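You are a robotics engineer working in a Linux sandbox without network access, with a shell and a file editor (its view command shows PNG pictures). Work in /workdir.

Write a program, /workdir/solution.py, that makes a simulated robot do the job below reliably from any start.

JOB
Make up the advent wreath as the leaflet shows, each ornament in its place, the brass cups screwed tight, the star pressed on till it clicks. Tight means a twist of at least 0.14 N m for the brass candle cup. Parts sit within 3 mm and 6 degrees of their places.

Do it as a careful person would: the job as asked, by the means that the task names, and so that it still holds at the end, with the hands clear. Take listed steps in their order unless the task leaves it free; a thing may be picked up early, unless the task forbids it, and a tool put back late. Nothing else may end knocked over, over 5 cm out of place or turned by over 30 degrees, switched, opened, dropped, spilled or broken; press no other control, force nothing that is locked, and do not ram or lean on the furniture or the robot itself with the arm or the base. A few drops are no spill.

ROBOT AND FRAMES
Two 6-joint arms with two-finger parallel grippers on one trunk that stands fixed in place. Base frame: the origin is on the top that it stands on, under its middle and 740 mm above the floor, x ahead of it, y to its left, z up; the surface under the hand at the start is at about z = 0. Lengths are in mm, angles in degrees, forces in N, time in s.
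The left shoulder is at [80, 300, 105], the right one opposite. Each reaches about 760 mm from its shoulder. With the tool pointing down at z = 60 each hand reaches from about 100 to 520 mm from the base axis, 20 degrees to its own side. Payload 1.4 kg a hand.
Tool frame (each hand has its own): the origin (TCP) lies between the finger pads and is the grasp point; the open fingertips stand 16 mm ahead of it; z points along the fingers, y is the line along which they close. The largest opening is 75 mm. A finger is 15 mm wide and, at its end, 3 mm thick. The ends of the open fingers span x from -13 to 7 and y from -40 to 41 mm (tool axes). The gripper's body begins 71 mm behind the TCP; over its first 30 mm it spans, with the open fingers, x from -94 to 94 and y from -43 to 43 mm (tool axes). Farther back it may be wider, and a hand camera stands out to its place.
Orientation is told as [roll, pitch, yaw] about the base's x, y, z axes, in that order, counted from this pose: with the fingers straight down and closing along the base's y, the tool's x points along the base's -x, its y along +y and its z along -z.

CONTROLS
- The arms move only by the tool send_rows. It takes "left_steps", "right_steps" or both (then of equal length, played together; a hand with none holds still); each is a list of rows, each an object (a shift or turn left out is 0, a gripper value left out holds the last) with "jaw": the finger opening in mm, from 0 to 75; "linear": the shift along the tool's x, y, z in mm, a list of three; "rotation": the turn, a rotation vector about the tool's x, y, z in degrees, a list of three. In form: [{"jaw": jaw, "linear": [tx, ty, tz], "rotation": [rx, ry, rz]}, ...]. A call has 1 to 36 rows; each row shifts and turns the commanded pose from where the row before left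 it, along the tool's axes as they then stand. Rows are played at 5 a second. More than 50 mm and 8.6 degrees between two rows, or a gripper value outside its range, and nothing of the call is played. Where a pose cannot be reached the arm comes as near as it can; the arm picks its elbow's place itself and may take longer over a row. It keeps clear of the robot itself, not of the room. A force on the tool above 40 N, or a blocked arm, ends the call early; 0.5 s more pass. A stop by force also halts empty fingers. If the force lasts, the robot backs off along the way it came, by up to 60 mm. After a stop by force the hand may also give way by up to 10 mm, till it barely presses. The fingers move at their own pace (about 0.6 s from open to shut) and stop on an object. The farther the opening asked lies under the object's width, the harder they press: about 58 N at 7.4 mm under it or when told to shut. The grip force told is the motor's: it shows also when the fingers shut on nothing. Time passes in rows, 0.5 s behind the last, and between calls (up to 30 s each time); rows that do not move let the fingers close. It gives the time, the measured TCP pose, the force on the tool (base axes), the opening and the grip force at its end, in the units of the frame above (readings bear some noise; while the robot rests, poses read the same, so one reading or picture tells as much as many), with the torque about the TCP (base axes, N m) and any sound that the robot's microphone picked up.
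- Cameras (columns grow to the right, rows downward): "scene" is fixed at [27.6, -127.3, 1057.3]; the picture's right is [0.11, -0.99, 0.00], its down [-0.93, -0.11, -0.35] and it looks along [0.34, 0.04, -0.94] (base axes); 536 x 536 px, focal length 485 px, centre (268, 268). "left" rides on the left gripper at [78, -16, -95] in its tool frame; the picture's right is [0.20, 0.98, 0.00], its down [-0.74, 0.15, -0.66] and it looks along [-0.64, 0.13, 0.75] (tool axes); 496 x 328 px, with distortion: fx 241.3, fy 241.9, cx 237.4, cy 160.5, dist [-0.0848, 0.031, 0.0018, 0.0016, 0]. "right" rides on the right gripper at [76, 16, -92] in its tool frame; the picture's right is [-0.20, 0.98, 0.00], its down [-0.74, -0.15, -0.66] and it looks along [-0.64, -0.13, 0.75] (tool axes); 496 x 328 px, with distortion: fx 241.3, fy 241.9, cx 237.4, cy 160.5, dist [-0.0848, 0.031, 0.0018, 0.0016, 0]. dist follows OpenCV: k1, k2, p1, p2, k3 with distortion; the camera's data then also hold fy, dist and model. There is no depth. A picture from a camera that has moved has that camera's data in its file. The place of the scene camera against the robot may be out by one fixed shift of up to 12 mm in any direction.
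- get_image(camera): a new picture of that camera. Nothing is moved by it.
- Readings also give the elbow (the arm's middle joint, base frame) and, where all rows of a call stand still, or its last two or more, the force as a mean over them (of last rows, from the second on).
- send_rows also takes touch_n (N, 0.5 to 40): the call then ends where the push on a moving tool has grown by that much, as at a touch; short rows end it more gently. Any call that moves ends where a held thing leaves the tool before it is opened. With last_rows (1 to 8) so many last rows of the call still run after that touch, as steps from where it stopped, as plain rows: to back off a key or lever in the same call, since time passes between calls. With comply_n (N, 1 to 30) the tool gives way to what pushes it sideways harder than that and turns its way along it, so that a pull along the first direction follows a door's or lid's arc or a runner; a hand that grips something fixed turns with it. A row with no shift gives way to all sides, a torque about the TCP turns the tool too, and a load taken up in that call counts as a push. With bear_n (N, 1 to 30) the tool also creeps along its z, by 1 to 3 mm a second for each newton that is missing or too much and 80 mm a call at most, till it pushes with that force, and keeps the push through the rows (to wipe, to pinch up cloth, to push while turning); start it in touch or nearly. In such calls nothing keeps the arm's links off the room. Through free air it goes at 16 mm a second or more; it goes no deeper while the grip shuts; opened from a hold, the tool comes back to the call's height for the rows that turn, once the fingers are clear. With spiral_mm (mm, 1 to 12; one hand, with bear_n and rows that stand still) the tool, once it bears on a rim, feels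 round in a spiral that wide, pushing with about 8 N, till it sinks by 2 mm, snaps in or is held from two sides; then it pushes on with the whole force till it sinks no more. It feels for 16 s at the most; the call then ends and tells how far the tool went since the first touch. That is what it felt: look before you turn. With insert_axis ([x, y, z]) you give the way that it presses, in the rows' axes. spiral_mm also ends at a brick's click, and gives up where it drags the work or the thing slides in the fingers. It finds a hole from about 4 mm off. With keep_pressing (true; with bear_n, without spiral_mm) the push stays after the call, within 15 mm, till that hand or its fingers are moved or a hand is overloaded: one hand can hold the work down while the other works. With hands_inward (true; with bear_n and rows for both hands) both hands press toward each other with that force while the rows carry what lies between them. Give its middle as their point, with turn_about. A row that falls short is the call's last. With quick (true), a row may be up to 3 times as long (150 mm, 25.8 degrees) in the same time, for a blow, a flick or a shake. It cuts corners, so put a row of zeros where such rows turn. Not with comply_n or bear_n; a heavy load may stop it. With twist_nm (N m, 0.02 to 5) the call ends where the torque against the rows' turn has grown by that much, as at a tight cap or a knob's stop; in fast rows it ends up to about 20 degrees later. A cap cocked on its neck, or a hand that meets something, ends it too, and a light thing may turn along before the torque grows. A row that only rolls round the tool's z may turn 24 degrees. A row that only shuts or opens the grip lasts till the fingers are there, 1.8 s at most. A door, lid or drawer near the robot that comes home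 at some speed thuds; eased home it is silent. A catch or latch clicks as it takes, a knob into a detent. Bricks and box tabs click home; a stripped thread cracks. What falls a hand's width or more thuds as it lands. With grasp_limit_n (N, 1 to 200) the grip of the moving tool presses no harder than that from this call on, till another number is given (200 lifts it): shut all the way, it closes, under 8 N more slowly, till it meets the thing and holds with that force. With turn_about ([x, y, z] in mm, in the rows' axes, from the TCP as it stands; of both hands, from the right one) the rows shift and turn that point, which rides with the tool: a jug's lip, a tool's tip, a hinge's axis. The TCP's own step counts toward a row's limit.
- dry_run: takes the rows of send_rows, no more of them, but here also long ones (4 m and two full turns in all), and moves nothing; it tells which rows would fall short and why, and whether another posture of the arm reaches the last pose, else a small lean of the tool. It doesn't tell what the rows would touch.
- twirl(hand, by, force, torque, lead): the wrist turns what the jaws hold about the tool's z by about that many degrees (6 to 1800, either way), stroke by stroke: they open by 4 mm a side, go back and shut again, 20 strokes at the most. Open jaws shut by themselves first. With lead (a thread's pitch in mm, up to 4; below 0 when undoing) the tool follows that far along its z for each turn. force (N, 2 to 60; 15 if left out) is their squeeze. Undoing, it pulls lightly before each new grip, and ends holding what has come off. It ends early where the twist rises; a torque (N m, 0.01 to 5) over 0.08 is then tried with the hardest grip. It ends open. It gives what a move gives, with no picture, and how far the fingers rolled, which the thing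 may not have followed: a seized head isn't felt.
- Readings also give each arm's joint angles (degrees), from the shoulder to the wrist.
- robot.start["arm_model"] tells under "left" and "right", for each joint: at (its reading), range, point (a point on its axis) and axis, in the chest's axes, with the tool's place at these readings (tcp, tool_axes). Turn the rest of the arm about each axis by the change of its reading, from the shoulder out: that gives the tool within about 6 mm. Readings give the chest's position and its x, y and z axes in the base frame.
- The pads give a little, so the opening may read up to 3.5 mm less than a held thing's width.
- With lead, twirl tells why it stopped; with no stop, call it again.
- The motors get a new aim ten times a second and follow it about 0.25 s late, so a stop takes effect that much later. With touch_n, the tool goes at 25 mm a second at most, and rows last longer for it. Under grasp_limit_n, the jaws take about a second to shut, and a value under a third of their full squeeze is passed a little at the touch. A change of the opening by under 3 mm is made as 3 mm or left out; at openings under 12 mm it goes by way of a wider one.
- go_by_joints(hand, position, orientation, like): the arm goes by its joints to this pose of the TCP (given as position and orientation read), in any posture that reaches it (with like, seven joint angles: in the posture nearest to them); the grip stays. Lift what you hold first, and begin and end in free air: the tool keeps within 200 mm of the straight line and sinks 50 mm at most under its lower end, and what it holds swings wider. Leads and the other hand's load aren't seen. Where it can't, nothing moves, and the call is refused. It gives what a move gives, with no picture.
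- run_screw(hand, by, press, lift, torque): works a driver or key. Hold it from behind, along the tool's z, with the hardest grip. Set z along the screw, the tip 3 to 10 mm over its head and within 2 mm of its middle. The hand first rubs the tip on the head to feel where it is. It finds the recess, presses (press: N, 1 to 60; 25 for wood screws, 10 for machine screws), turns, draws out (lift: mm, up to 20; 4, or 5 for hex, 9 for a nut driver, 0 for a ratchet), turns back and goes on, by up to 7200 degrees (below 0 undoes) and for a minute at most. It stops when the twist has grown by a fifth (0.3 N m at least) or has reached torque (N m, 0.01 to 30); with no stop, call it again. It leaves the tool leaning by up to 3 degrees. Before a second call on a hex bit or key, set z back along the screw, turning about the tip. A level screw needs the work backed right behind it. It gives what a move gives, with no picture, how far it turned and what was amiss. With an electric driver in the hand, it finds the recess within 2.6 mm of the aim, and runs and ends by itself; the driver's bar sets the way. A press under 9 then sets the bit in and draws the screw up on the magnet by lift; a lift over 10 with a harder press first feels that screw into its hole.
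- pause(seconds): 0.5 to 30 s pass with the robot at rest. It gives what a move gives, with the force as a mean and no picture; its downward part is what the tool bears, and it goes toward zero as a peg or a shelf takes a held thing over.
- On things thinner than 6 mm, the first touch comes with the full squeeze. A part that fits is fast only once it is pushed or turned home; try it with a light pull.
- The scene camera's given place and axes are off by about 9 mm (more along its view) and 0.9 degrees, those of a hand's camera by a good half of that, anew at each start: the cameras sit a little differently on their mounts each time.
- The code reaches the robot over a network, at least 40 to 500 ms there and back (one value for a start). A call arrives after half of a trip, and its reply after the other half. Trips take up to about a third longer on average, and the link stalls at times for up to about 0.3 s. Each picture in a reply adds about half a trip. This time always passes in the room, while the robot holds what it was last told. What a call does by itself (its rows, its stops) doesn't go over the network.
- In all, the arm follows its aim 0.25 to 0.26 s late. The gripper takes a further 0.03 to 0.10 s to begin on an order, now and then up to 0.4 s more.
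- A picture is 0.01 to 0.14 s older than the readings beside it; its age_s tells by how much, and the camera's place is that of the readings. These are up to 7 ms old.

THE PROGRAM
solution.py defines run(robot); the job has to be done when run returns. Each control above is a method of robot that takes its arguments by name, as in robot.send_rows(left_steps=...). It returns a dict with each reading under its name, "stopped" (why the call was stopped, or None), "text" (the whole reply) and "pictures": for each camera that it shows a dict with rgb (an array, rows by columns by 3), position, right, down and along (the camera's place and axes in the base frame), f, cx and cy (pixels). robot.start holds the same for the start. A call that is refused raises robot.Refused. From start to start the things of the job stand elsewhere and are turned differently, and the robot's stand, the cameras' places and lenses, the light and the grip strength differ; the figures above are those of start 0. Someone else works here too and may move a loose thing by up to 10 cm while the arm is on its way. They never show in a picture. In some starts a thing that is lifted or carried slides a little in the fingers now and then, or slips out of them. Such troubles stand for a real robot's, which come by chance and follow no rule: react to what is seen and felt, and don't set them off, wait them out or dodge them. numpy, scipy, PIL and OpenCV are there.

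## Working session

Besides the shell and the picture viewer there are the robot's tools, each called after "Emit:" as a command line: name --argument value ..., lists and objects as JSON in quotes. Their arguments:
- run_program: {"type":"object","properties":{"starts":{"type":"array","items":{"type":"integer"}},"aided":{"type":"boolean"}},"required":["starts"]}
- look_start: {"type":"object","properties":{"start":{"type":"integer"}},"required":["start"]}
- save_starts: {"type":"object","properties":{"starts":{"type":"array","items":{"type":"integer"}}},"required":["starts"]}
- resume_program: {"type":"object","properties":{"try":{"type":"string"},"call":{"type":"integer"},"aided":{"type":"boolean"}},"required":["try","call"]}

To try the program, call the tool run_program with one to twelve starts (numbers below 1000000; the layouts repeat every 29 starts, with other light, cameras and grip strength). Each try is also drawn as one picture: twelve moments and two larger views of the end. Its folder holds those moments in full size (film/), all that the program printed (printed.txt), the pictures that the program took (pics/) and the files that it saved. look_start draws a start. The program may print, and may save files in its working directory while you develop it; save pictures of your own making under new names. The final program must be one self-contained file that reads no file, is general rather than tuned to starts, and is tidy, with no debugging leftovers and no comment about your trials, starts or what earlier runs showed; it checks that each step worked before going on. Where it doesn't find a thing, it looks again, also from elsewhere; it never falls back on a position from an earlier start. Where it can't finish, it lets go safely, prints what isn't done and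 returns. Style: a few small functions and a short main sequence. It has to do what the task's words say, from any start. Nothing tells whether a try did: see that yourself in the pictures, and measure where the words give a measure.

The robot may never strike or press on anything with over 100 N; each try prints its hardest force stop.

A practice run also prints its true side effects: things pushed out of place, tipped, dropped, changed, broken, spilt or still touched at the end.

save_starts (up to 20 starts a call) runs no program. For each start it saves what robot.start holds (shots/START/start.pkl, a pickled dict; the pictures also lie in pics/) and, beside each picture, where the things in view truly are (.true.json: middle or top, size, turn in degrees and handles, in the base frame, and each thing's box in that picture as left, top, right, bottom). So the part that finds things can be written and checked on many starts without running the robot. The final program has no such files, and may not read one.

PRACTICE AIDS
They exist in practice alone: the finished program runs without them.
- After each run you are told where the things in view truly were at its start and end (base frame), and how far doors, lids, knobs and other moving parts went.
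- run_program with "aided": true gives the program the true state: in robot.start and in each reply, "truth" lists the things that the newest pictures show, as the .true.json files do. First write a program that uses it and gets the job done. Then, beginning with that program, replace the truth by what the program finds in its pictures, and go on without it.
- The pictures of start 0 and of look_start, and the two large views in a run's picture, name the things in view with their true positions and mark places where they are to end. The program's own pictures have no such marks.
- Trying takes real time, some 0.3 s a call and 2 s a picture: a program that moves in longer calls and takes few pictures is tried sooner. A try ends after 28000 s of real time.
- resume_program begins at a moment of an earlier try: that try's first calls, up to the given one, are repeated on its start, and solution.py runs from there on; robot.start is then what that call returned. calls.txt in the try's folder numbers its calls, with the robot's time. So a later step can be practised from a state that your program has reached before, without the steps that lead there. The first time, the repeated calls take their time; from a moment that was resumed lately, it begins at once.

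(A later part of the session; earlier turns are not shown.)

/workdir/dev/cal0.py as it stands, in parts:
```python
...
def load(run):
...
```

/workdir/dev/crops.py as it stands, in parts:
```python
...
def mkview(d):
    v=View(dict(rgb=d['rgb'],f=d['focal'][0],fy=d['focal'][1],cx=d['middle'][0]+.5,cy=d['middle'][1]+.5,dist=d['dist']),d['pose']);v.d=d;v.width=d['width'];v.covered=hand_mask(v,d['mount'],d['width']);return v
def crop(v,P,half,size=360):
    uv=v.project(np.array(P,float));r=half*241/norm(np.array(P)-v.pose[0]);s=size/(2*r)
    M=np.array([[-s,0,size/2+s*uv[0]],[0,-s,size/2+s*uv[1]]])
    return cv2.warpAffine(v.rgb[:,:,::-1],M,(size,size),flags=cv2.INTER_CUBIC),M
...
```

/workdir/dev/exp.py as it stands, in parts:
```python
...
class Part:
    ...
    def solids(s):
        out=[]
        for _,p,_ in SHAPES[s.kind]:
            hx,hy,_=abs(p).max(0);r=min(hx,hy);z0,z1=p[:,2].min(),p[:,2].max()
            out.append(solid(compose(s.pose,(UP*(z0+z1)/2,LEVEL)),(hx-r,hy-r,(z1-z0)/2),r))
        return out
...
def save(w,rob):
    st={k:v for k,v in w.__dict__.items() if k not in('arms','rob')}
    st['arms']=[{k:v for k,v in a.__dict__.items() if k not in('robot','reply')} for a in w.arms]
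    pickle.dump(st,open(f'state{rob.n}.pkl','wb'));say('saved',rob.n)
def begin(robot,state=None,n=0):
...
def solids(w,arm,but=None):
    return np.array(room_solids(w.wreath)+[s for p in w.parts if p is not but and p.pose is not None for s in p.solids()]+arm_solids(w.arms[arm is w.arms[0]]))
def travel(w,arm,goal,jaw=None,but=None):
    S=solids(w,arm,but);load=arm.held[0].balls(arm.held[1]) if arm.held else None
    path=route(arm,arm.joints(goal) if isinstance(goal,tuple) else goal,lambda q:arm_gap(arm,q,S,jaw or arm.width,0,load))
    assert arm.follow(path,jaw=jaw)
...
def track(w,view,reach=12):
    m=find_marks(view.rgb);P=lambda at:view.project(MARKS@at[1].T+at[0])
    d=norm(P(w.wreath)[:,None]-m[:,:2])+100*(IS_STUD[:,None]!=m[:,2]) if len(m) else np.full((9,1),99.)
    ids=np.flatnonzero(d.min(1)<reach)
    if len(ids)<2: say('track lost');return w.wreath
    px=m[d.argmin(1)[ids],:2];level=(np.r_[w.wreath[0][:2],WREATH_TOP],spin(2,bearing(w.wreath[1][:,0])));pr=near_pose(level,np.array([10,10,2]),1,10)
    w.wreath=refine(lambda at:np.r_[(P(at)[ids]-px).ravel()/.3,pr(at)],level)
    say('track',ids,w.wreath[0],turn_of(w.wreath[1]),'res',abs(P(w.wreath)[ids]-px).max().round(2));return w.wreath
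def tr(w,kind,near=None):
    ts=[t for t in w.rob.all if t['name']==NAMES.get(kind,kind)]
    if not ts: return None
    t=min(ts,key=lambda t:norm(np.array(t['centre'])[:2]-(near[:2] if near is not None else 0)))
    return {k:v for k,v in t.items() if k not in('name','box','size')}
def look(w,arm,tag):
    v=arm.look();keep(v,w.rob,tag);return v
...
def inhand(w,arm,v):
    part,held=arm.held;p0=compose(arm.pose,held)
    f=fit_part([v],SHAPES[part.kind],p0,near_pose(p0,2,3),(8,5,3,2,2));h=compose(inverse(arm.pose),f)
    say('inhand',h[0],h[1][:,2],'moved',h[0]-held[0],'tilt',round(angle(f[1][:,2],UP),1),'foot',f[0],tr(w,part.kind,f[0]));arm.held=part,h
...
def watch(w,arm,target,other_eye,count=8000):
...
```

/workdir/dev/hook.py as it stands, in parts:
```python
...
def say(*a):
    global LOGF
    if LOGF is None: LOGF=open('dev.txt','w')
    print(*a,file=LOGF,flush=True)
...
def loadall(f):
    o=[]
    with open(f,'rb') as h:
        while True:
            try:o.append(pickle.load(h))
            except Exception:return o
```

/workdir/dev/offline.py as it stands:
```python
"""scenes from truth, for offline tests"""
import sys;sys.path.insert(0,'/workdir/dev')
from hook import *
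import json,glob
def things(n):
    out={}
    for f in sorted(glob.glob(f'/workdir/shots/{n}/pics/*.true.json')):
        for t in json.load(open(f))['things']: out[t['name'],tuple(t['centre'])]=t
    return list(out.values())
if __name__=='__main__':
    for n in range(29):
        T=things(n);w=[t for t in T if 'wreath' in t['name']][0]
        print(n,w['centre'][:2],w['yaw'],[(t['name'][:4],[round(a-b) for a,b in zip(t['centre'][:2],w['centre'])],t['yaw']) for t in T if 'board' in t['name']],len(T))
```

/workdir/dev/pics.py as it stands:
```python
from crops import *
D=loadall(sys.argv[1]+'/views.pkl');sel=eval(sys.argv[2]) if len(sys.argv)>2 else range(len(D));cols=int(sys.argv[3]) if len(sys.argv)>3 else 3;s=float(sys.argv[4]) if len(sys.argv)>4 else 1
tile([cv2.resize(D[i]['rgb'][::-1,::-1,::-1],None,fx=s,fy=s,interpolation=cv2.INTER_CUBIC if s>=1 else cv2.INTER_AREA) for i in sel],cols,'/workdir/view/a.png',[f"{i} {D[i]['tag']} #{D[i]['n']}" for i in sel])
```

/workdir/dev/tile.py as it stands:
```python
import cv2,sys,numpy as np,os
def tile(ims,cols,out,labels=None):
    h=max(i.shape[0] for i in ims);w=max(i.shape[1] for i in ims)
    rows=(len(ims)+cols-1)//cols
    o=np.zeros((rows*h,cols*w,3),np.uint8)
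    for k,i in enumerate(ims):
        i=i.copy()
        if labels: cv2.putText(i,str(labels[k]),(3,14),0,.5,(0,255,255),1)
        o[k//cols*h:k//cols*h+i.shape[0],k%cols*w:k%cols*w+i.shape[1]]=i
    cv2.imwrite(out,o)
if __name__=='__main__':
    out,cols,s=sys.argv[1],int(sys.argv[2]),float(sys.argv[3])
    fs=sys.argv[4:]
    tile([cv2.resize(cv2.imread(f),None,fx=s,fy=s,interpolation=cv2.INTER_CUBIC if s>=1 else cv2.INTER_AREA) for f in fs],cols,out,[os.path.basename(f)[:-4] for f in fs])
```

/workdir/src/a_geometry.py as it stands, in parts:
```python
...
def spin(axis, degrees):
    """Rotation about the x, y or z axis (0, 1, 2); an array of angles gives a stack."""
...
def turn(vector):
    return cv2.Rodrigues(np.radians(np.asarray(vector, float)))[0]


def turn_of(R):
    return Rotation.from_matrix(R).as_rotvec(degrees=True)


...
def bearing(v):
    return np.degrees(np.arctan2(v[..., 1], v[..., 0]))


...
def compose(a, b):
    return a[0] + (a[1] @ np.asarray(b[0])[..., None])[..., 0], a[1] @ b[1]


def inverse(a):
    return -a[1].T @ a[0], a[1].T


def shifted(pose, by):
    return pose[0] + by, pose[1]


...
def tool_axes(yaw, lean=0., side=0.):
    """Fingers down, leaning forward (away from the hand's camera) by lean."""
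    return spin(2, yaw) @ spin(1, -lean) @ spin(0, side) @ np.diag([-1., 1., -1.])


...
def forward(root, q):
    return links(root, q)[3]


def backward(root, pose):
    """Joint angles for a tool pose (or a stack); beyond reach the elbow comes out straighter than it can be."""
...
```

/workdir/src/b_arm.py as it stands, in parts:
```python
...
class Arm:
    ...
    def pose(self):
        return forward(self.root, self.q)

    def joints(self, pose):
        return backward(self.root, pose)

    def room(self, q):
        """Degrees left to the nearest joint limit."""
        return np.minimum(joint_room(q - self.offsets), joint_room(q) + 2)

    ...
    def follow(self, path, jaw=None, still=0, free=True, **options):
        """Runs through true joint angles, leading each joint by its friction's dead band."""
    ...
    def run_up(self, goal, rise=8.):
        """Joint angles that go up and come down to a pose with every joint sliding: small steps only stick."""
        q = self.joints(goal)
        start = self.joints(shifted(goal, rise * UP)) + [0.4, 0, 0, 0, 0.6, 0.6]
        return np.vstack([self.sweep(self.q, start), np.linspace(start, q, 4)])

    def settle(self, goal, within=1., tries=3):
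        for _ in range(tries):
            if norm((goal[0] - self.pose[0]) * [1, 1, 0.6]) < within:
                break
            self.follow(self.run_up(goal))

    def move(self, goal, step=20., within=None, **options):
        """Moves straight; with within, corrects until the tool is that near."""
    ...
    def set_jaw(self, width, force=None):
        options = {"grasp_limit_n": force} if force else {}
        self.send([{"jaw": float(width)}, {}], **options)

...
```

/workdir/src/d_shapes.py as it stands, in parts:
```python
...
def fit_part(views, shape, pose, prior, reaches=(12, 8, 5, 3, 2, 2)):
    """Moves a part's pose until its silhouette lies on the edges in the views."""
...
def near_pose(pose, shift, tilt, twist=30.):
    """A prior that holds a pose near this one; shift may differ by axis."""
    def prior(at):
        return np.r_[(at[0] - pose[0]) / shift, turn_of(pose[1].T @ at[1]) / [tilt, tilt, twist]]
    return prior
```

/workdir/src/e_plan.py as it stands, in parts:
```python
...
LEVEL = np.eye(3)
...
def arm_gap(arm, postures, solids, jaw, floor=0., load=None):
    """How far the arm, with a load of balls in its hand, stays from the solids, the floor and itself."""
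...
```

View /workdir/view/a.png

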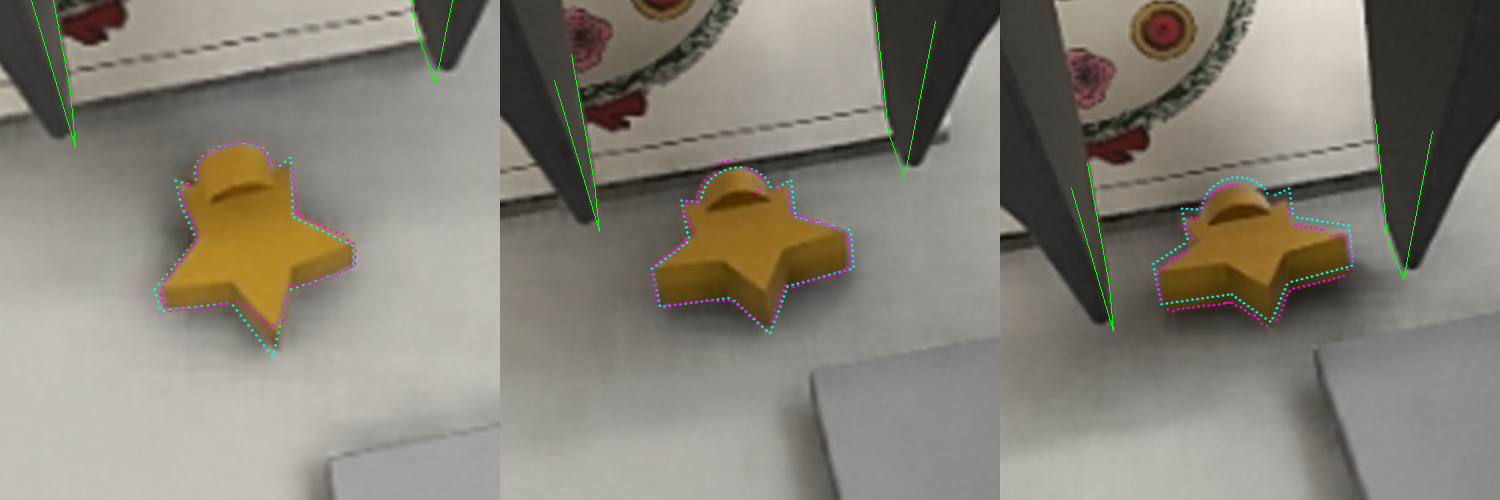

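```bash
cd /workdir/dev; cat > stiff.py <<'E'
from exp import *
def jac(root,q):
    p,R=forward(root,q);J=np.zeros((6,6))
    for i in range(6):
        a,B=forward(root,q+np.eye(6)[i]*.01);J[:3,i]=(a-p)/1000/np.radians(.01);J[3:,i]=np.radians(turn_of(B@R.T))/np.radians(.01)
    return J
X=[]
for run,st,side in (('019_start21','013_start21/state44.pkl',1),('013_start21','013_start21/state44.pkl',0),('016_start21','014_start21/state69.pkl',0),('020_start21','019_start21/state72.pkl',1)):
    a=pickle.load(open('/workdir/runs/'+st,'rb'))['arms'][side];cmd=a['command'];s=a['side'];n0=int(st.split('state')[1][:-4])
    for n,name,k,r in loadall(f'/workdir/runs/{run}/calls.pkl'):
        if n<=n0 or s+'_steps' not in k: continue
        for row in k[s+'_steps']: cmd=compose(cmd,(row.get('linear',np.zeros(3)),turn(row.get('rotation',[0,0,0]))))
        ro,pi,ya=r[s+'_orientation'];q=backward(a['read_root'],(np.array(r[s+'_position']),tool_axes(ya,-pi,ro)))
        if r['stopped']: cmd=forward(a['read_root'],q);continue
        tau=jac(a['read_root'],q).T@np.r_[r[s+'_ft_force'],r[s+'_ft_torque']]
        X.append(np.r_[backward(a['read_root'],cmd)-q,tau,r[s+'_ft_force']])
X=np.array(X)
for i in range(6):
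    A=np.c_[X[:,i],np.ones(len(X))];c=np.linalg.lstsq(A,X[:,6+i],rcond=None)[0];print(i,'Nm/deg',c,'res',np.std(A@c-X[:,6+i]).round(3),'range',X[:,i].min().round(2),X[:,i].max().round(2),'Nm/rad',round(c[0]*57.3,1))
print(X[np.argsort(-X[:,-1])[:12]])
E
python3 stiff.py
```

```text
0 Nm/deg [-0.68 -0.04] res 0.275 range -0.53 0.43 Nm/rad -38.8
1 Nm/deg [-0.66 -0.34] res 0.914 range -1.14 1.76 Nm/rad -38.0
2 Nm/deg [-1.79  0.09] res 0.796 range -0.85 2.1 Nm/rad -102.4
3 Nm/deg [ 0.18 -0.05] res 0.81 range -2.82 3.67 Nm/rad 10.5
4 Nm/deg [-0.08 -0.02] res 0.131 range -1.88 0.83 Nm/rad -4.6
5 Nm/deg [-0.04 -0.01] res 0.069 range -0.66 1.35 Nm/rad -2.2
[[-0.33  1.07  2.1  -2.82 -0.2  -0.38  0.5  -2.96 -3.22 -0.23  0.2  -0.08  2.2   0.2  11.8 ]
 [-0.17  1.29  1.66 -1.92 -0.22  0.2   0.16 -3.3  -3.16 -0.67 -0.05  0.05  0.6   1.5   9.8 ]
 [-0.36  1.05  1.61 -2.18 -0.41 -0.37  0.41 -2.27 -2.25  0.18  0.18 -0.03  1.3   0.8   9.8 ]
 [-0.36  1.17  1.45 -1.89 -0.42 -0.46  0.6  -2.24 -3.29 -0.6   0.11 -0.12  4.7  -1.5   9.8 ]
 [-0.23  0.88  1.95 -2.56 -0.08 -0.16  0.49 -2.38 -3.06 -0.54  0.08 -0.14  3.3  -1.    9.5 ]
 [-0.43  0.82  1.85 -2.32 -0.46 -0.53  0.6  -2.31 -3.06 -0.59  0.04 -0.12  3.8  -0.8   9.2 ]
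 [ 0.04  1.11  1.6  -1.47  0.26  0.04 -0.17 -3.87 -4.1  -1.93  0.03  0.13  4.8   4.9   8.3 ]
 [-0.02  1.76  1.69 -1.7   0.43 -0.37 -0.4  -3.75 -3.42 -1.33  0.06  0.09  3.3   2.5   8.1 ]
 [-0.33  0.67  1.57  0.54 -0.16 -0.49  0.19 -2.92 -3.68 -1.64 -0.07  0.03  2.2   4.1   7.9 ]
 [-0.13  0.58  0.87 -1.72  0.83  0.77 -0.2  -1.45 -1.69 -0.28 -0.17 -0.01  0.2  -1.6   5.4 ]
 [ 0.25  1.29  1.22  2.81 -1.6   0.64 -0.1  -1.57 -1.05 -0.22  0.12 -0.06 -0.7  -2.2   4.8 ]
 [-0.14  0.18  0.89 -0.76  0.05  0.99 -0.15 -1.61 -2.72 -1.25 -0.25 -0.05  3.   -4.7   4.7 ]]
```

```bash
cd /workdir/dev; cat > t2.py <<'E'
from offline import *
from a_geometry import *
for n in range(29):
    T=things(n);w=[t for t in T if 'wreath base' in t['name']][0];W=np.array(w['centre'][:2])
    B={t['name'][:4]:t for t in T if 'board' in t['name']}
    def rel(t,b):
        if b not in B: return 'w',tuple((np.array(t['centre'][:2])-W).astype(int).tolist())
        b=B[b];return tuple((spin(2,-(b['yaw']+90))[:2,:2]@(np.array(t['centre'][:2])-b['centre'][:2])).round().astype(int).tolist())
    s=' '.join(f"{k}{tuple((np.array(b['centre'][:2])-W).astype(int).tolist())}{b['yaw']+90:.0f}" for k,b in B.items())
    for t in T:
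        if 'star' in t['name'] or (t.get('tilt',0)>5 and 'leaf' not in t['name']):
            s+=f" | {t['name'][-8:]} {t['centre'][:2]} rel{rel(t,'cand' if 'cup' in t['name'] else 'trim')} z{t['centre'][2]:.0f} t{t.get('tilt')}"
    print(n,W.astype(int),s)
E
python3 t2.py | cut -c1-260; python3 -c "
from offline import *
for t in things(21): print(t)" | cut -c1-250 | grep -i board
```

```text
0 [364 -28] cand(1, 288)0 | ree star [399.0, -375.0] rel('w', (35, -347)) z14 t97
1 [358  44] trim(7, -294)0 | ree star [421.0, -352.0] rel(56, -102) z12 t90
2 [290 -49] trim(25, -301)0 | ree star [393.0, -463.0] rel(78, -113) z11 t114
3 [360 -49] trim(2, -298)-1 | ree star [491.0, -259.0] rel(127, 90) z6 t97
4 [272   4] cand(43, 256)0 trim(41, -304)0 | ree star [444.0, -351.0] rel(131, -51) z6 t97
5 [315 -66] trim(50, -284)0 | ble pick [377.0, -362.0] rel(12, -12) z19 t73 | ree star [445.0, -249.0] rel(80, 101) z12 t90
6 [281 -87] trim(25, -319)4 | ree star [349.0, -442.0] rel(40, -39) z26 t0
7 [356  55] cand(9, 255)0 | ree star [447.0, -326.0] rel('w', (91, -381)) z10 t112
8 [340 -77] trim(25, -273)0 cand(34, 296)-1 | ree star [334.0, -473.0] rel(-31, -123) z10 t110
9 [358  33] trim(7, -283)0 cand(7, 277)0 | ree star [490.0, -286.0] rel(125, -36) z6 t97
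10 [355   3] trim(10, -303)0 | ree star [495.0, -249.0] rel(130, 51) z6 t97
11 [335  50] cand(30, 260)0 | ree star [355.0, -398.0] rel('w', (20, -448)) z6 t97
12 [335 -72] trim(30, -278)0 | ree star [513.0, -484.0] rel(148, -134) z6 t97
13 [349  53] cand(16, 257)0 | ree star [473.0, -139.0] rel('w', (124, -192)) z6 t97
14 [327 108] trim(29, -329)0 cand(41, 257)2 | ndle cup [294.0, 484.0] rel(-70, 122) z19 t40 | ree star [481.0, -151.0] rel(125, 70) z6 t97
15 [362  22] trim(3, -272)0 | ree star [455.0, -153.0] rel(90, 97) z11 t115
16 [330  30] trim(35, -280)0 | ree star [408.0, -354.0] rel(43, -104) z12 t90
17 [ 337 -106] cand(28, 266)0 | ndle cup [317.0, 285.0] rel(-48, 125) z18 t22 | ndle cup [463.0, 150.0] rel(98, -10) z19 t24 | ree star [529.0, -468.0] rel('w', (192, -362)) z6 t97
18 [ 312 -112] trim(3, -288)0 | ree star [426.0, -322.0] rel(111, 78) z6 t97
19 [294 100] trim(21, -300)0 | ree star [373.0, -318.0] rel(58, -118) z9 t85
20 [296  -7] cand(19, 267)0 | ree star [276.0, -438.0] rel('w', (-20, -431)) z6 t97
21 [295  43] cand(20, 267)0 | ree star [441.0, -125.0] rel('w', (146, -168)) z6 t97
22 [294  85] cand(21, 275)0 | ndle cup [219.0, 386.0] rel(-96, 26) z19 t31 | ree star [355.0, -240.0] rel('w', (61, -325)) z26 t0
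23 [ 268 -102] trim(47, -298)0 | ree star [408.0, -398.0] rel(93, 2) z11 t114
24 [354  39] cand(11, 271)0 | oden fir [554.0, -368.0] rel('w', (200, -407)) z17 t103 | ndle cup [298.0, 430.0] rel(-67, 120) z19 t35 | ree star [507.0, -218.0] rel('w', (153, -257)) z6 t97
25 [314  93] cand(1, 267)0 trim(1, -293)0 | ndle cup [217.0, 406.0] rel(-98, 46) z18 t51 | ndle cup [218.0, 337.0] rel(-97, -23) z19 t28 | ree star [457.0, -205.0] rel(142, -5) z6 t97
26 [363  52] cand(2, 258)0 | ree star [405.0, -290.0] rel('w', (42, -342)) z26 t0
27 [261  87] cand(4, 273)0 trim(4, -287)0 | ree star [412.0, -184.0] rel(147, 16) z6 t97
28 [291  12] cand(56, 248)-3 | ree star [264.0, -415.0] rel('w', (-27, -427)) z8 t88
{'name': 'candle board', 'centre': [315.0, 310.0, 13.0], 'size': [220.0, 170.0, 26.0], 'yaw': -90.0, 'tilt': 0, 'foot_top_z': [0.0, 26.0], 'box': [86, 303, 207, 452]}
```

```bash
cd /workdir; cat >> dev/exp.py <<'E'
KP=np.radians([80,80,80,10,10,10.])
def jac(root,q):
    return (forward(root,q+np.eye(6)*.01)[0]-forward(root,q)[0])/1000/np.radians(.01)
def push(arm,goal,force,steps=4,**k):
    q=arm.joints(goal);d=jac(arm.root,q)@(-force*UP)/KP
    return arm.follow(np.linspace(arm.q,q+d,steps+1)[1:],free=False,**k)
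def felt(arm):
    err=backward(arm.read_root,arm.command)-arm.sag-arm.read_q
    return err,-np.linalg.lstsq(jac(arm.root,arm.q)/(KP*DEAD_BAND)[:,None],err/DEAD_BAND,rcond=None)[0]
def register(w,view,reach=12):
    """wreath-frame camera pose from marks"""
    keepw=w.wreath;seen=track(w,view,reach);w.wreath=keepw
    fix=compose(w.wreath,inverse(seen));view.raw=view.pose;view.pose=compose(fix,view.pose);return fix
E
cat > solution.py <<'E'
import sys;sys.path.insert(0,'/workdir/dev')
from exp import *
def run(robot):
    w=begin(robot,'/workdir/runs/019_start21/state72.pkl',72);L,R=w.arms;rob=w.rob
    s=[p for p in w.parts if p.kind=='star'][0];fir=[p for p in w.parts if p.kind=='fir'][0]
    A=spin(2,2)@spin(1,-97)@spin(2,90);s.pose=(np.array([441-5,-125-3,6.])-A[:,2]*18,A);p0=s.pose
    def grasp(pose,lean):
        Rt=tool_axes(bearing(-pose[1][:,2]),lean);P=pose[0]+pose[1][:,2]*23.6;t=P-Rt@[2,0,11.5];t[2]=1+15.2*np.cos(np.radians(lean))+6*np.sin(np.radians(lean))
        return t,Rt
    G=grasp(s.pose,33)
    travel(w,R,(G[0]+50*UP,tool_axes(0,10)),50);vs=[look(w,R,'star')]
    pr=near_pose(p0,np.array([10,10,1.5]),10,3)
    s.pose=fit_part(vs,SHAPES['star'],p0,pr,(25,18,12,8,5,3,2,2));say('fit1',s.pose[0]-p0[0],turn_of(s.pose[1]@p0[1].T))
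    R.move(grasp(s.pose,33),step=6,within=1);vs.append(look(w,R,'star'))
    s.pose=fit_part(vs,SHAPES['star'],s.pose,pr,(5,3,2,2));say('fit2',s.pose[0]-p0[0],turn_of(s.pose[1]@p0[1].T))
    R.settle(grasp(s.pose,33));look(w,R,'star at');say(R.pose[0],grasp(s.pose,33)[0],felt(R));R.set_jaw(0,30)
    held=compose(inverse(R.pose),s.pose);say('width',R.width)
    R.move(shifted(R.pose,35*UP),step=8);v=look(w,R,'star held');s.pose=None;R.held=s,held;inhand(w,R,v)
    if R.width<20: return
    top=fir.pose[0]+114*UP
    yaws=np.arange(180,360,5.);T=compose((top+15*UP,spin(2,yaws)),inverse(R.held[1]));q=R.joints(T);room=R.room(q);gap=arm_gap(R,q,solids(w,R),35)
    w.yaw=yaws[np.minimum(room,gap).argmax()];say(w.yaw)
    travel(w,R,compose((top+15*UP,spin(2,w.yaw)),inverse(R.held[1])));v=look(w,R,'over');track(w,v);inhand(w,R,v)
    watch(w,L,top-30*UP,v.pose[0]);v=look(w,L,'watch');save(w,rob)
E
```

```text
(no output)
```

Emit:
resume_program --try "019_start21" --call 72 --aided true

```text
start 21: the program ran to its end; ended at 118 s after 14 calls; force stops 0; side effects: wreath star is still touched; picture: runs/021_start21/film.png
truly, at the start (base frame, mm): wreath base middle [295.0, 43.0, 21.0], turned -90.0 degrees; red advent candle middle [355.0, 385.0, 58.0], turned -90.0 degrees; red advent candle middle [355.0, 335.0, 58.0], turned -90.0 degrees; red advent candle middle [355.0, 285.0, 58.0], turned -90.0 degrees; red advent candle middle [355.0, 235.0, 58.0], turned -90.0 degrees; pink rose pick middle [268.0, -260.0, 33.0], turned -92.0 degrees; gold bauble pick middle [473.0, -294.0, 28.0], turned 161.0 degrees; pine cone pick middle [335.0, -402.0, 31.0], turned 93.0 degrees; blue bauble pick middle [419.0, -282.0, 28.0], turned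 -17.0 degrees; tall wooden fir middle [445.0, -196.0, 57.0], turned -70.0 degrees; brass candle cup middle [264.0, 418.0, 23.0], turned -171.0 degrees; brass candle cup middle [179.0, 294.0, 15.0], turned 17.0 degrees; brass candle cup middle [191.0, 412.0, 15.0], turned -9.0 degrees; brass candle cup middle [434.0, 321.0, 15.0], turned -19.0 degrees; tree star middle [441.0, -125.0, 6.0], turned -88.0 degrees; candle board middle [315.0, 310.0, 13.0], turned -90.0 degrees
truly, at the end (base frame, mm): wreath base middle [295.0, 43.0, 21.0], turned -90.0 degrees; red advent candle middle [355.0, 385.0, 58.0], turned -90.0 degrees; red advent candle middle [355.0, 335.0, 58.0], turned -90.0 degrees; red advent candle middle [355.0, 285.0, 58.0], turned -90.0 degrees; red advent candle middle [355.0, 235.0, 58.0], turned -90.0 degrees; pink rose pick middle [268.0, -260.0, 33.0], turned -92.0 degrees; gold bauble pick middle [473.0, -294.0, 28.0], turned 161.0 degrees; pine cone pick middle [335.0, -402.0, 31.0], turned 93.0 degrees; blue bauble pick middle [419.0, -282.0, 28.0], turned -17.0 degrees; tall wooden fir middle [304.0, 42.0, 73.0], turned -29.0 degrees; brass candle cup middle [264.0, 418.0, 23.0], turned -171.0 degrees; brass candle cup middle [179.0, 294.0, 15.0], turned 17.0 degrees; brass candle cup middle [191.0, 412.0, 15.0], turned -9.0 degrees; brass candle cup middle [434.0, 321.0, 15.0], turned -19.0 degrees; tree star middle [307.0, 43.0, 161.0], turned 80.0 degrees; candle board middle [315.0, 310.0, 13.0], turned -90.0 degrees
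```

```bash
cd /workdir; ls runs | tail -1; cat runs/021*/dev.txt | cut -c1-600; cd dev; python3 pics.py ../runs/021_start21 "range(len(D))" 3 1
```

```text
021_start21
fit1 [-2.93  0.65  0.11] [-3.28  1.18 -1.16]
fit2 [-1.69  0.63 -1.06] [-0.89 -0.87 -0.84]
[ 424.34 -126.74   16.74] [ 424.2  -127.37   17.02] (array([-0.33,  0.47,  0.43, -0.17, -0.41, -0.57]), array([-1.13, -0.17,  2.65]))
width 33.1
inhand [-17.19  -0.14  21.63] [ 0.9   0.01 -0.44] moved [ 0.61  0.91 -0.8 ] tilt 97.5 foot [ 451.89 -125.72   41.75] {'centre': [442.0, -125.0, 39.0], 'yaw': -88.0, 'tilt': 97, 'foot_top_z': [30.0, 48.0]}
260.0
track lost
inhand [-16.62   0.06  21.19] [ 0.89  0.01 -0.45] moved [ 0.57  0.19 -0.44] tilt 0.8 foot [300.52  44.6  149.45] {'centre': [307.0, 43.0, 161.0], 'yaw': 80.0, 'tilt': 1, 'foot_top_z': [143.0, 180.0]}
watch [-13.24  -4.42 100.99  77.18  42.91  93.57] eye [ 25.6  234.21  90.9 ] sep 0.95
saved 86
```

View /workdir/view/a.png

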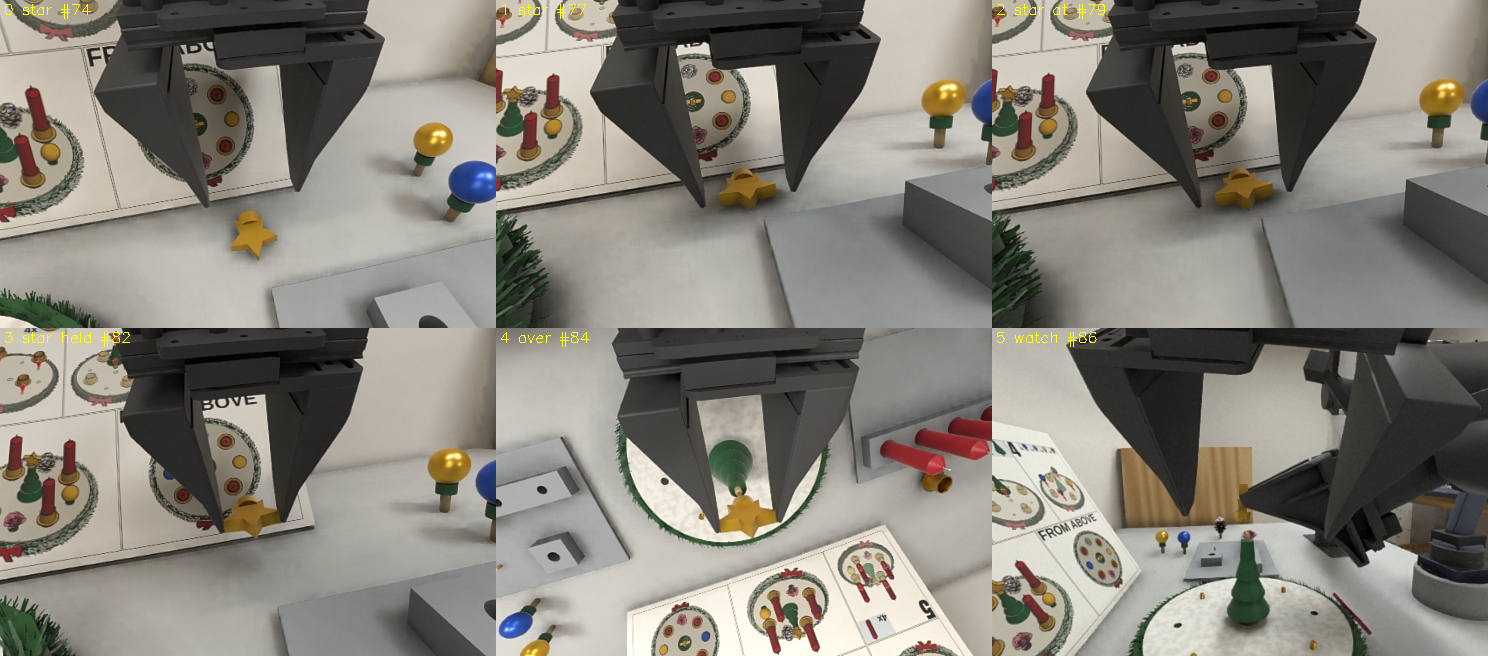

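```bash
cd /workdir; cat > solution.py <<'E'
import sys;sys.path.insert(0,'/workdir/dev')
from exp import *
def run(robot):
    w=begin(robot,'/workdir/runs/021_start21/state86.pkl',86);L,R=w.arms;rob=w.rob
    s=R.held[0];fir=[p for p in w.parts if p.kind=='fir'][0];F=fir.pose
    def see():
        nonlocal F
        v=look(w,R,'own');F=fit_part([v],SHAPES['fir'],F,near_pose((F[0],LEVEL),np.array([8,8,1.5]),1),(12,8,5,3,2,2));inhand(w,R,v)
        top=F[0]+114*F[1][:,2];say('top',top,'foot-top',compose(R.pose,R.held[1])[0]-top,tr(w,'fir'),felt(R));return top
    goal=lambda top,z:compose((top+z*UP,spin(2,w.yaw)),inverse(R.held[1]))
    top=see();R.follow(R.run_up(goal(top,6),8));top=see();look(w,L,'side')
    R.follow(R.run_up(goal(top,-4),14),free=False);see();look(w,L,'side')
    for z in (-9,-14):
        R.move(goal(top,z),step=2,free=False);see();look(w,L,'side')
    R.move(R.pose,free=False);save(w,rob)
    R.set_jaw(46);look(w,L,'open');say(tr(w,'star'),tr(w,'fir'))
    R.move(shifted(R.pose,-25*R.pose[1][:,2]));look(w,L,'away');say(tr(w,'star'),tr(w,'fir'));save(w,rob)
E
```

```text
(no output)
```

Emit:
resume_program --try "021_start21" --call 86 --aided true

```text
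start 21: the program ran to its end; ended at 130 s after 18 calls; force stops 0; side effects: none; picture: runs/022_start21/film.png
truly, at the start (base frame, mm): wreath base middle [295.0, 43.0, 21.0], turned -90.0 degrees; red advent candle middle [355.0, 385.0, 58.0], turned -90.0 degrees; red advent candle middle [355.0, 335.0, 58.0], turned -90.0 degrees; red advent candle middle [355.0, 285.0, 58.0], turned -90.0 degrees; red advent candle middle [355.0, 235.0, 58.0], turned -90.0 degrees; pink rose pick middle [268.0, -260.0, 33.0], turned -92.0 degrees; gold bauble pick middle [473.0, -294.0, 28.0], turned 161.0 degrees; pine cone pick middle [335.0, -402.0, 31.0], turned 93.0 degrees; blue bauble pick middle [419.0, -282.0, 28.0], turned -17.0 degrees; tall wooden fir middle [445.0, -196.0, 57.0], turned -70.0 degrees; brass candle cup middle [264.0, 418.0, 23.0], turned -171.0 degrees; brass candle cup middle [179.0, 294.0, 15.0], turned 17.0 degrees; brass candle cup middle [191.0, 412.0, 15.0], turned -9.0 degrees; brass candle cup middle [434.0, 321.0, 15.0], turned -19.0 degrees; tree star middle [441.0, -125.0, 6.0], turned -88.0 degrees; candle board middle [315.0, 310.0, 13.0], turned -90.0 degrees
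truly, at the end (base frame, mm): wreath base middle [295.0, 43.0, 21.0], turned -90.0 degrees; red advent candle middle [355.0, 385.0, 58.0], turned -90.0 degrees; red advent candle middle [355.0, 335.0, 58.0], turned -90.0 degrees; red advent candle middle [355.0, 285.0, 58.0], turned -90.0 degrees; red advent candle middle [355.0, 235.0, 58.0], turned -90.0 degrees; pink rose pick middle [268.0, -260.0, 33.0], turned -92.0 degrees; gold bauble pick middle [473.0, -294.0, 28.0], turned 161.0 degrees; pine cone pick middle [335.0, -402.0, 31.0], turned 93.0 degrees; blue bauble pick middle [419.0, -282.0, 28.0], turned -17.0 degrees; tall wooden fir middle [305.0, 43.0, 73.0], turned -29.0 degrees; brass candle cup middle [264.0, 418.0, 23.0], turned -171.0 degrees; brass candle cup middle [179.0, 294.0, 15.0], turned 17.0 degrees; brass candle cup middle [191.0, 412.0, 15.0], turned -9.0 degrees; brass candle cup middle [434.0, 321.0, 15.0], turned -19.0 degrees; tree star middle [304.0, 42.0, 141.0], turned 67.0 degrees; candle board middle [315.0, 310.0, 13.0], turned -90.0 degrees
```

```bash
cd /workdir; ls runs | tail -1; cat runs/022*/dev.txt | cut -c1-400; cd dev; cat > t3.py <<'E'
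from crops import *
D=loadall(sys.argv[1]+'/views.pkl');P=eval(sys.argv[2])
tile([crop(mkview(d),P,float(sys.argv[3]),250)[0] for d in D],6,'/workdir/view/a.png',[d['tag']+str(d['n']) for d in D])
E
python3 t3.py ../runs/022_start21 "[301,43,135]" 40
```

```text
022_start21
inhand [-16.29   0.07  20.69] [ 0.89  0.01 -0.45] moved [ 0.33  0.01 -0.5 ] tilt 0.7 foot [300.22  44.65 149.96] {'centre': [307.0, 43.0, 161.0], 'yaw': 80.0, 'tilt': 1, 'foot_top_z': [143.0, 180.0]}
top [299.19  44.21 132.36] foot-top [ 1.03  0.45 17.6 ] {'centre': [304.0, 42.0, 73.0], 'yaw': -29.0, 'tilt': 0, 'foot_top_z': [17.0, 130.0]} (array([ 0.11,  0.55, -0.25,  0.03,  0.4 , -0.03]), array([ 0.27, -0.14, -0.38]))
inhand [-16.09   0.05  20.36] [ 0.9   0.01 -0.45] moved [ 0.2  -0.02 -0.33] tilt 0.1 foot [299.2   43.81 137.8 ] {'centre': [307.0, 42.0, 148.0], 'yaw': 80.0, 'tilt': 1, 'foot_top_z': [130.0, 166.0]}
top [297.37  45.38 131.79] foot-top [ 1.83 -1.57  6.01] {'centre': [304.0, 43.0, 73.0], 'yaw': -29.0, 'tilt': 0, 'foot_top_z': [16.0, 130.0]} (array([-0.25,  0.43,  0.41, -0.34, -0.36, -0.4 ]), array([-1.34, -0.42,  0.75]))
inhand [-15.85   0.2   20.16] [ 0.89  0.01 -0.45] moved [ 0.24  0.15 -0.21] tilt 2.2 foot [299.98  44.64 136.88] {'centre': [306.0, 43.0, 148.0], 'yaw': 80.0, 'tilt': 3, 'foot_top_z': [130.0, 167.0]}
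top [299.14  41.7  130.65] foot-top [0.83 2.94 6.23] {'centre': [305.0, 42.0, 74.0], 'yaw': -29.0, 'tilt': 2, 'foot_top_z': [16.0, 131.0]} (array([-0.36,  1.09,  0.21,  0.01, -2.48, -0.09]), array([-1.26,  0.35,  2.8 ]))
inhand [-15.69   0.17  19.95] [ 0.89  0.01 -0.45] moved [ 0.16 -0.03 -0.21] tilt 3.2 foot [299.66  47.09 137.36] {'centre': [307.0, 44.0, 148.0], 'yaw': 80.0, 'tilt': 4, 'foot_top_z': [130.0, 167.0]}
top [297.49  43.72 129.74] foot-top [2.17 3.37 7.62] {'centre': [306.0, 42.0, 74.0], 'yaw': -29.0, 'tilt': 2, 'foot_top_z': [16.0, 131.0]} (array([-0.01,  1.02,  1.05, -0.46, -3.25, -0.18]), array([-0.34, -0.4 ,  3.49]))
inhand [-15.63   0.14  19.81] [ 0.89  0.01 -0.45] moved [ 0.07 -0.03 -0.14] tilt 3.8 foot [300.25  46.6  136.6 ] {'centre': [308.0, 43.0, 148.0], 'yaw': 80.0, 'tilt': 4, 'foot_top_z': [130.0, 167.0]}
top [298.24  44.07 129.55] foot-top [2.   2.53 7.05] {'centre': [307.0, 42.0, 74.0], 'yaw': -29.0, 'tilt': 3, 'foot_top_z': [16.0, 132.0]} (array([-0.21,  1.39,  0.96, -0.61, -4.01, -0.47]), array([-1.3 , -0.67,  4.41]))
saved 100
{'centre': [304.0, 42.0, 141.0], 'yaw': 67.0, 'tilt': 0, 'foot_top_z': [123.0, 159.0]} {'centre': [305.0, 43.0, 73.0], 'yaw': -29.0, 'tilt': 0, 'foot_top_z': [17.0, 130.0]}
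{'centre': [304.0, 42.0, 141.0], 'yaw': 67.0, 'tilt': 0, 'foot_top_z': [123.0, 159.0]} {'centre': [305.0, 43.0, 73.0], 'yaw': -29.0, 'tilt': 0, 'foot_top_z': [17.0, 130.0]}
saved 104
```

View /workdir/view/a.png

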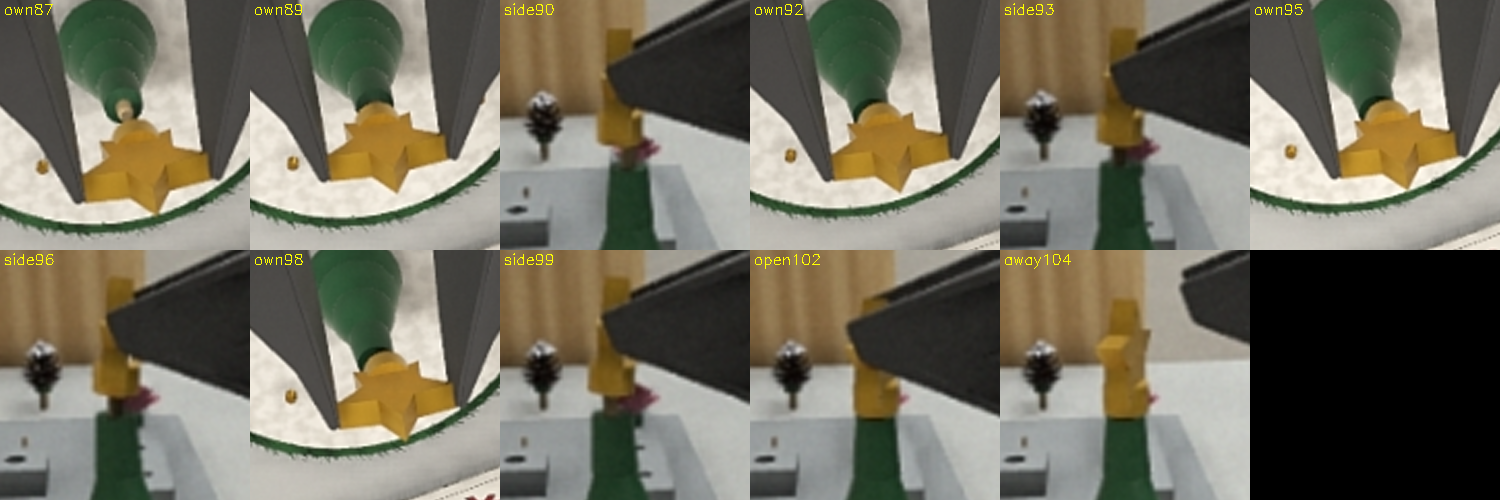

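```bash
cd /workdir; cat > solution.py <<'E'
import sys;sys.path.insert(0,'/workdir/dev')
from exp import *
def run(robot):
    w=begin(robot,'/workdir/runs/022_start21/state104.pkl',104);L,R=w.arms;rob=w.rob
    s=R.held[0];R.held=None;fir=[p for p in w.parts if p.kind=='fir'][0]
    s.pose=(fir.pose[0]+106.6*UP,spin(2,67));travel(w,L,HOME,75)
    def G(pose,lean=12,z=20):
        Rt=tool_axes(bearing(pose[1][:,0]),lean);return pose[0]+z*UP-Rt@[0,0,8],Rt
    say(R.joints(G(s.pose)),R.room(R.joints(G(s.pose))),R.room(R.joints(shifted(G(s.pose),30*UP))))
    travel(w,R,shifted(G(s.pose,25),40*UP),30);v=look(w,R,'above');register(w,v);p0=s.pose
    s.pose=fit_part([v],SHAPES['star'],p0,near_pose(p0,np.array([5,5,1]),1,10),(12,8,5,3,2,2));say(s.pose[0]-p0[0],turn_of(s.pose[1]))
    fix=compose(v.raw,inverse(v.pose));s.pose=compose(fix,s.pose);s.pose=s.pose[0],spin(2,bearing(s.pose[1][:,0]))
    R.move(G(s.pose),step=6,within=1);look(w,R,'at');R.set_jaw(0,40);say('width',R.width,tr(w,'star'));look(w,R,'shut')
    s.pose=s.pose[0],spin(2,90);R.move(G(s.pose));look(w,R,'turned');say(tr(w,'star'),tr(w,'fir'));save(w,rob)
    for f in (4,8,12,16,20,25,30):
        push(R,G(s.pose),f);say(f,R.pose[0]-G(s.pose)[0],R.reply['right_ft_force'],felt(R));look(w,R,'p%d'%f);say(tr(w,'star'),tr(w,'fir'))
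    R.move(G(s.pose),free=False);R.set_jaw(30);R.move(shifted(G(s.pose,25),40*UP));look(w,R,'away');say(tr(w,'star'),tr(w,'fir'));save(w,rob)
E
```

```text
(no output)
```

Emit:
resume_program --try "022_start21" --call 104 --aided true

```text
start 21: the program crashed; ended at 157 s after 24 calls; force stops 0; side effects: wreath star is still touched; picture: runs/023_start21/film.png
truly, at the start (base frame, mm): wreath base middle [295.0, 43.0, 21.0], turned -90.0 degrees; red advent candle middle [355.0, 385.0, 58.0], turned -90.0 degrees; red advent candle middle [355.0, 335.0, 58.0], turned -90.0 degrees; red advent candle middle [355.0, 285.0, 58.0], turned -90.0 degrees; red advent candle middle [355.0, 235.0, 58.0], turned -90.0 degrees; pink rose pick middle [268.0, -260.0, 33.0], turned -92.0 degrees; gold bauble pick middle [473.0, -294.0, 28.0], turned 161.0 degrees; pine cone pick middle [335.0, -402.0, 31.0], turned 93.0 degrees; blue bauble pick middle [419.0, -282.0, 28.0], turned -17.0 degrees; tall wooden fir middle [445.0, -196.0, 57.0], turned -70.0 degrees; brass candle cup middle [264.0, 418.0, 23.0], turned -171.0 degrees; brass candle cup middle [179.0, 294.0, 15.0], turned 17.0 degrees; brass candle cup middle [191.0, 412.0, 15.0], turned -9.0 degrees; brass candle cup middle [434.0, 321.0, 15.0], turned -19.0 degrees; tree star middle [441.0, -125.0, 6.0], turned -88.0 degrees; candle board middle [315.0, 310.0, 13.0], turned -90.0 degrees
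truly, at the end (base frame, mm): wreath base middle [295.0, 43.0, 21.0], turned -90.0 degrees; red advent candle middle [355.0, 385.0, 58.0], turned -90.0 degrees; red advent candle middle [355.0, 335.0, 58.0], turned -90.0 degrees; red advent candle middle [355.0, 285.0, 58.0], turned -90.0 degrees; red advent candle middle [355.0, 235.0, 58.0], turned -90.0 degrees; pink rose pick middle [268.0, -260.0, 33.0], turned -92.0 degrees; gold bauble pick middle [473.0, -294.0, 28.0], turned 161.0 degrees; pine cone pick middle [335.0, -402.0, 31.0], turned 93.0 degrees; blue bauble pick middle [419.0, -282.0, 28.0], turned -17.0 degrees; tall wooden fir middle [305.0, 43.0, 73.0], turned -30.0 degrees; brass candle cup middle [264.0, 418.0, 23.0], turned -171.0 degrees; brass candle cup middle [179.0, 294.0, 15.0], turned 17.0 degrees; brass candle cup middle [191.0, 412.0, 15.0], turned -9.0 degrees; brass candle cup middle [434.0, 321.0, 15.0], turned -19.0 degrees; tree star middle [305.0, 43.0, 140.0], turned 90.0 degrees; candle board middle [315.0, 310.0, 13.0], turned -90.0 degrees
Traceback (most recent call last):
  File "/workdir/src/b_arm.py", line 71, in send
    self.take(self.robot.send_rows(**{self.side + "_steps": rows}, **options))
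              ~~~~~~~~~~~~~~~~~~~~^^^^^^^^^^^^^^^^^^^^^^^^^^^^^^^^^^^^^^^^^^^
  File "/workdir/dev/hook.py", line 19, in call
    r=getattr(s._r,name)(**k);s.n+=name!='dry_run';s.note(r)
Refused: row 1 steps farther than a row can; nothing moved

During handling of the above exception, another exception occurred:

Traceback (most recent call last):
  File "solution.py", line 17, in run
    R.move(G(s.pose),free=False);R.set_jaw(30);R.move(shifted(G(s.pose,25),40*UP));look(w,R,'away');say(tr(w,'star'),tr(w,'fir'));save(w,rob)
    ~~~~~~^^^^^^^^^^^^^^^^^^^^^^
  File "/workdir/src/b_arm.py", line 141, in move
    arrived = self.follow(path, **options)
  File "/workdir/src/b_arm.py", line 103, in follow
    if not self.send(rows, **options):
           ~~~~~~~~~^^^^^^^^^^^^^^^^^
  File "/workdir/src/b_arm.py", line 73, in send
    raise Trouble(f"the {self.side} arm refused: {refusal}")
a_geometry.Trouble: the right arm refused: row 1 steps farther than a row can; nothing moved
```

```bash
cd /workdir; ls runs | tail -1; cat runs/023*/dev.txt | cut -c1-400; cd dev; python3 t3.py ../runs/023_start21 "[301,43,135]" 40
```

```text
023_start21
[ 55.5   35.34  50.17  82.72  -2.37 -11.25] 7.279155501833003 -4.216174066387353
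track [0 1 2] [301.62  43.29  35.13] [ 0.11 -0.18 -0.28] res 0.09
[ 1.13 -1.59  0.44] [ 0.08  0.55 65.7 ]
width 7.0 {'centre': [306.0, 42.0, 142.0], 'yaw': 65.0, 'tilt': 1, 'foot_top_z': [124.0, 160.0]}
{'centre': [305.0, 43.0, 142.0], 'yaw': 90.0, 'tilt': 1, 'foot_top_z': [123.0, 160.0]} {'centre': [305.0, 43.0, 73.0], 'yaw': -29.0, 'tilt': 0, 'foot_top_z': [16.0, 130.0]}
saved 113
   # 114 send_rows {} [302.1, 52.9, 157.3] f [-4.0, -6.2, 2.1] t [0.05, 0.07, 0.06] w 7.0 46.1 {'heard': 'snap'}
4 [-1.33  0.36 -1.05] [-4.0, -6.2, 2.1] (array([-0.07,  1.63,  0.93,  0.16,  0.3 , -0.28]), array([-0.39,  0.24,  5.63]))
{'centre': [304.0, 43.0, 140.0], 'yaw': 90.0, 'tilt': 1, 'foot_top_z': [122.0, 158.0]} {'centre': [305.0, 43.0, 73.0], 'yaw': -29.0, 'tilt': 0, 'foot_top_z': [16.0, 130.0]}
8 [-1.76  0.76 -1.33] [0.3, 3.4, 11.6] (array([-0.3 ,  2.99,  1.22,  1.04, -0.13, -0.05]), array([0.04, 0.57, 9.6 ]))
{'centre': [304.0, 43.0, 140.0], 'yaw': 90.0, 'tilt': 0, 'foot_top_z': [122.0, 158.0]} {'centre': [305.0, 42.0, 73.0], 'yaw': -29.0, 'tilt': 0, 'foot_top_z': [17.0, 130.0]}
12 [-1.86  0.32 -2.  ] [-1.9, -1.4, 10.7] (array([-0.27,  4.18,  1.67,  1.25,  0.52,  0.31]), array([-0.26,  0.93, 13.25]))
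{'centre': [305.0, 43.0, 140.0], 'yaw': 90.0, 'tilt': 0, 'foot_top_z': [122.0, 158.0]} {'centre': [305.0, 42.0, 73.0], 'yaw': -29.0, 'tilt': 0, 'foot_top_z': [16.0, 130.0]}
16 [-1.79  0.65 -2.74] [-4.1, -4.7, 13.0] (array([-0.25,  4.81,  3.05,  0.93,  0.46,  0.07]), array([-0.38,  0.77, 16.95]))
{'centre': [305.0, 43.0, 140.0], 'yaw': 90.0, 'tilt': 0, 'foot_top_z': [122.0, 158.0]} {'centre': [305.0, 43.0, 73.0], 'yaw': -30.0, 'tilt': 0, 'foot_top_z': [16.0, 130.0]}
20 [-1.81  0.7  -3.14] [0.1, 0.6, 20.2] (array([-0.28,  5.97,  3.61,  1.16,  0.15, -0.6 ]), array([-0.35,  0.8 , 20.96]))
{'centre': [305.0, 43.0, 140.0], 'yaw': 90.0, 'tilt': 0, 'foot_top_z': [122.0, 158.0]} {'centre': [305.0, 42.0, 73.0], 'yaw': -30.0, 'tilt': 0, 'foot_top_z': [16.0, 130.0]}
25 [-2.99  0.45 -5.42] [-3.5, -3.3, 21.9] (array([-0.24,  7.28,  4.16,  1.32, -0.23, -0.5 ]), array([ 0.11,  0.78, 25.23]))
{'centre': [305.0, 43.0, 140.0], 'yaw': 90.0, 'tilt': 0, 'foot_top_z': [122.0, 158.0]} {'centre': [305.0, 43.0, 73.0], 'yaw': -30.0, 'tilt': 0, 'foot_top_z': [16.0, 130.0]}
30 [-2.86  0.98 -9.78] [0.4, 1.2, 29.5] (array([-0.25,  7.85,  5.42,  1.2 , -0.14, -0.51]), array([ 0.22,  1.07, 28.57]))
{'centre': [305.0, 43.0, 140.0], 'yaw': 90.0, 'tilt': 0, 'foot_top_z': [122.0, 158.0]} {'centre': [305.0, 43.0, 73.0], 'yaw': -30.0, 'tilt': 0, 'foot_top_z': [16.0, 130.0]}
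```

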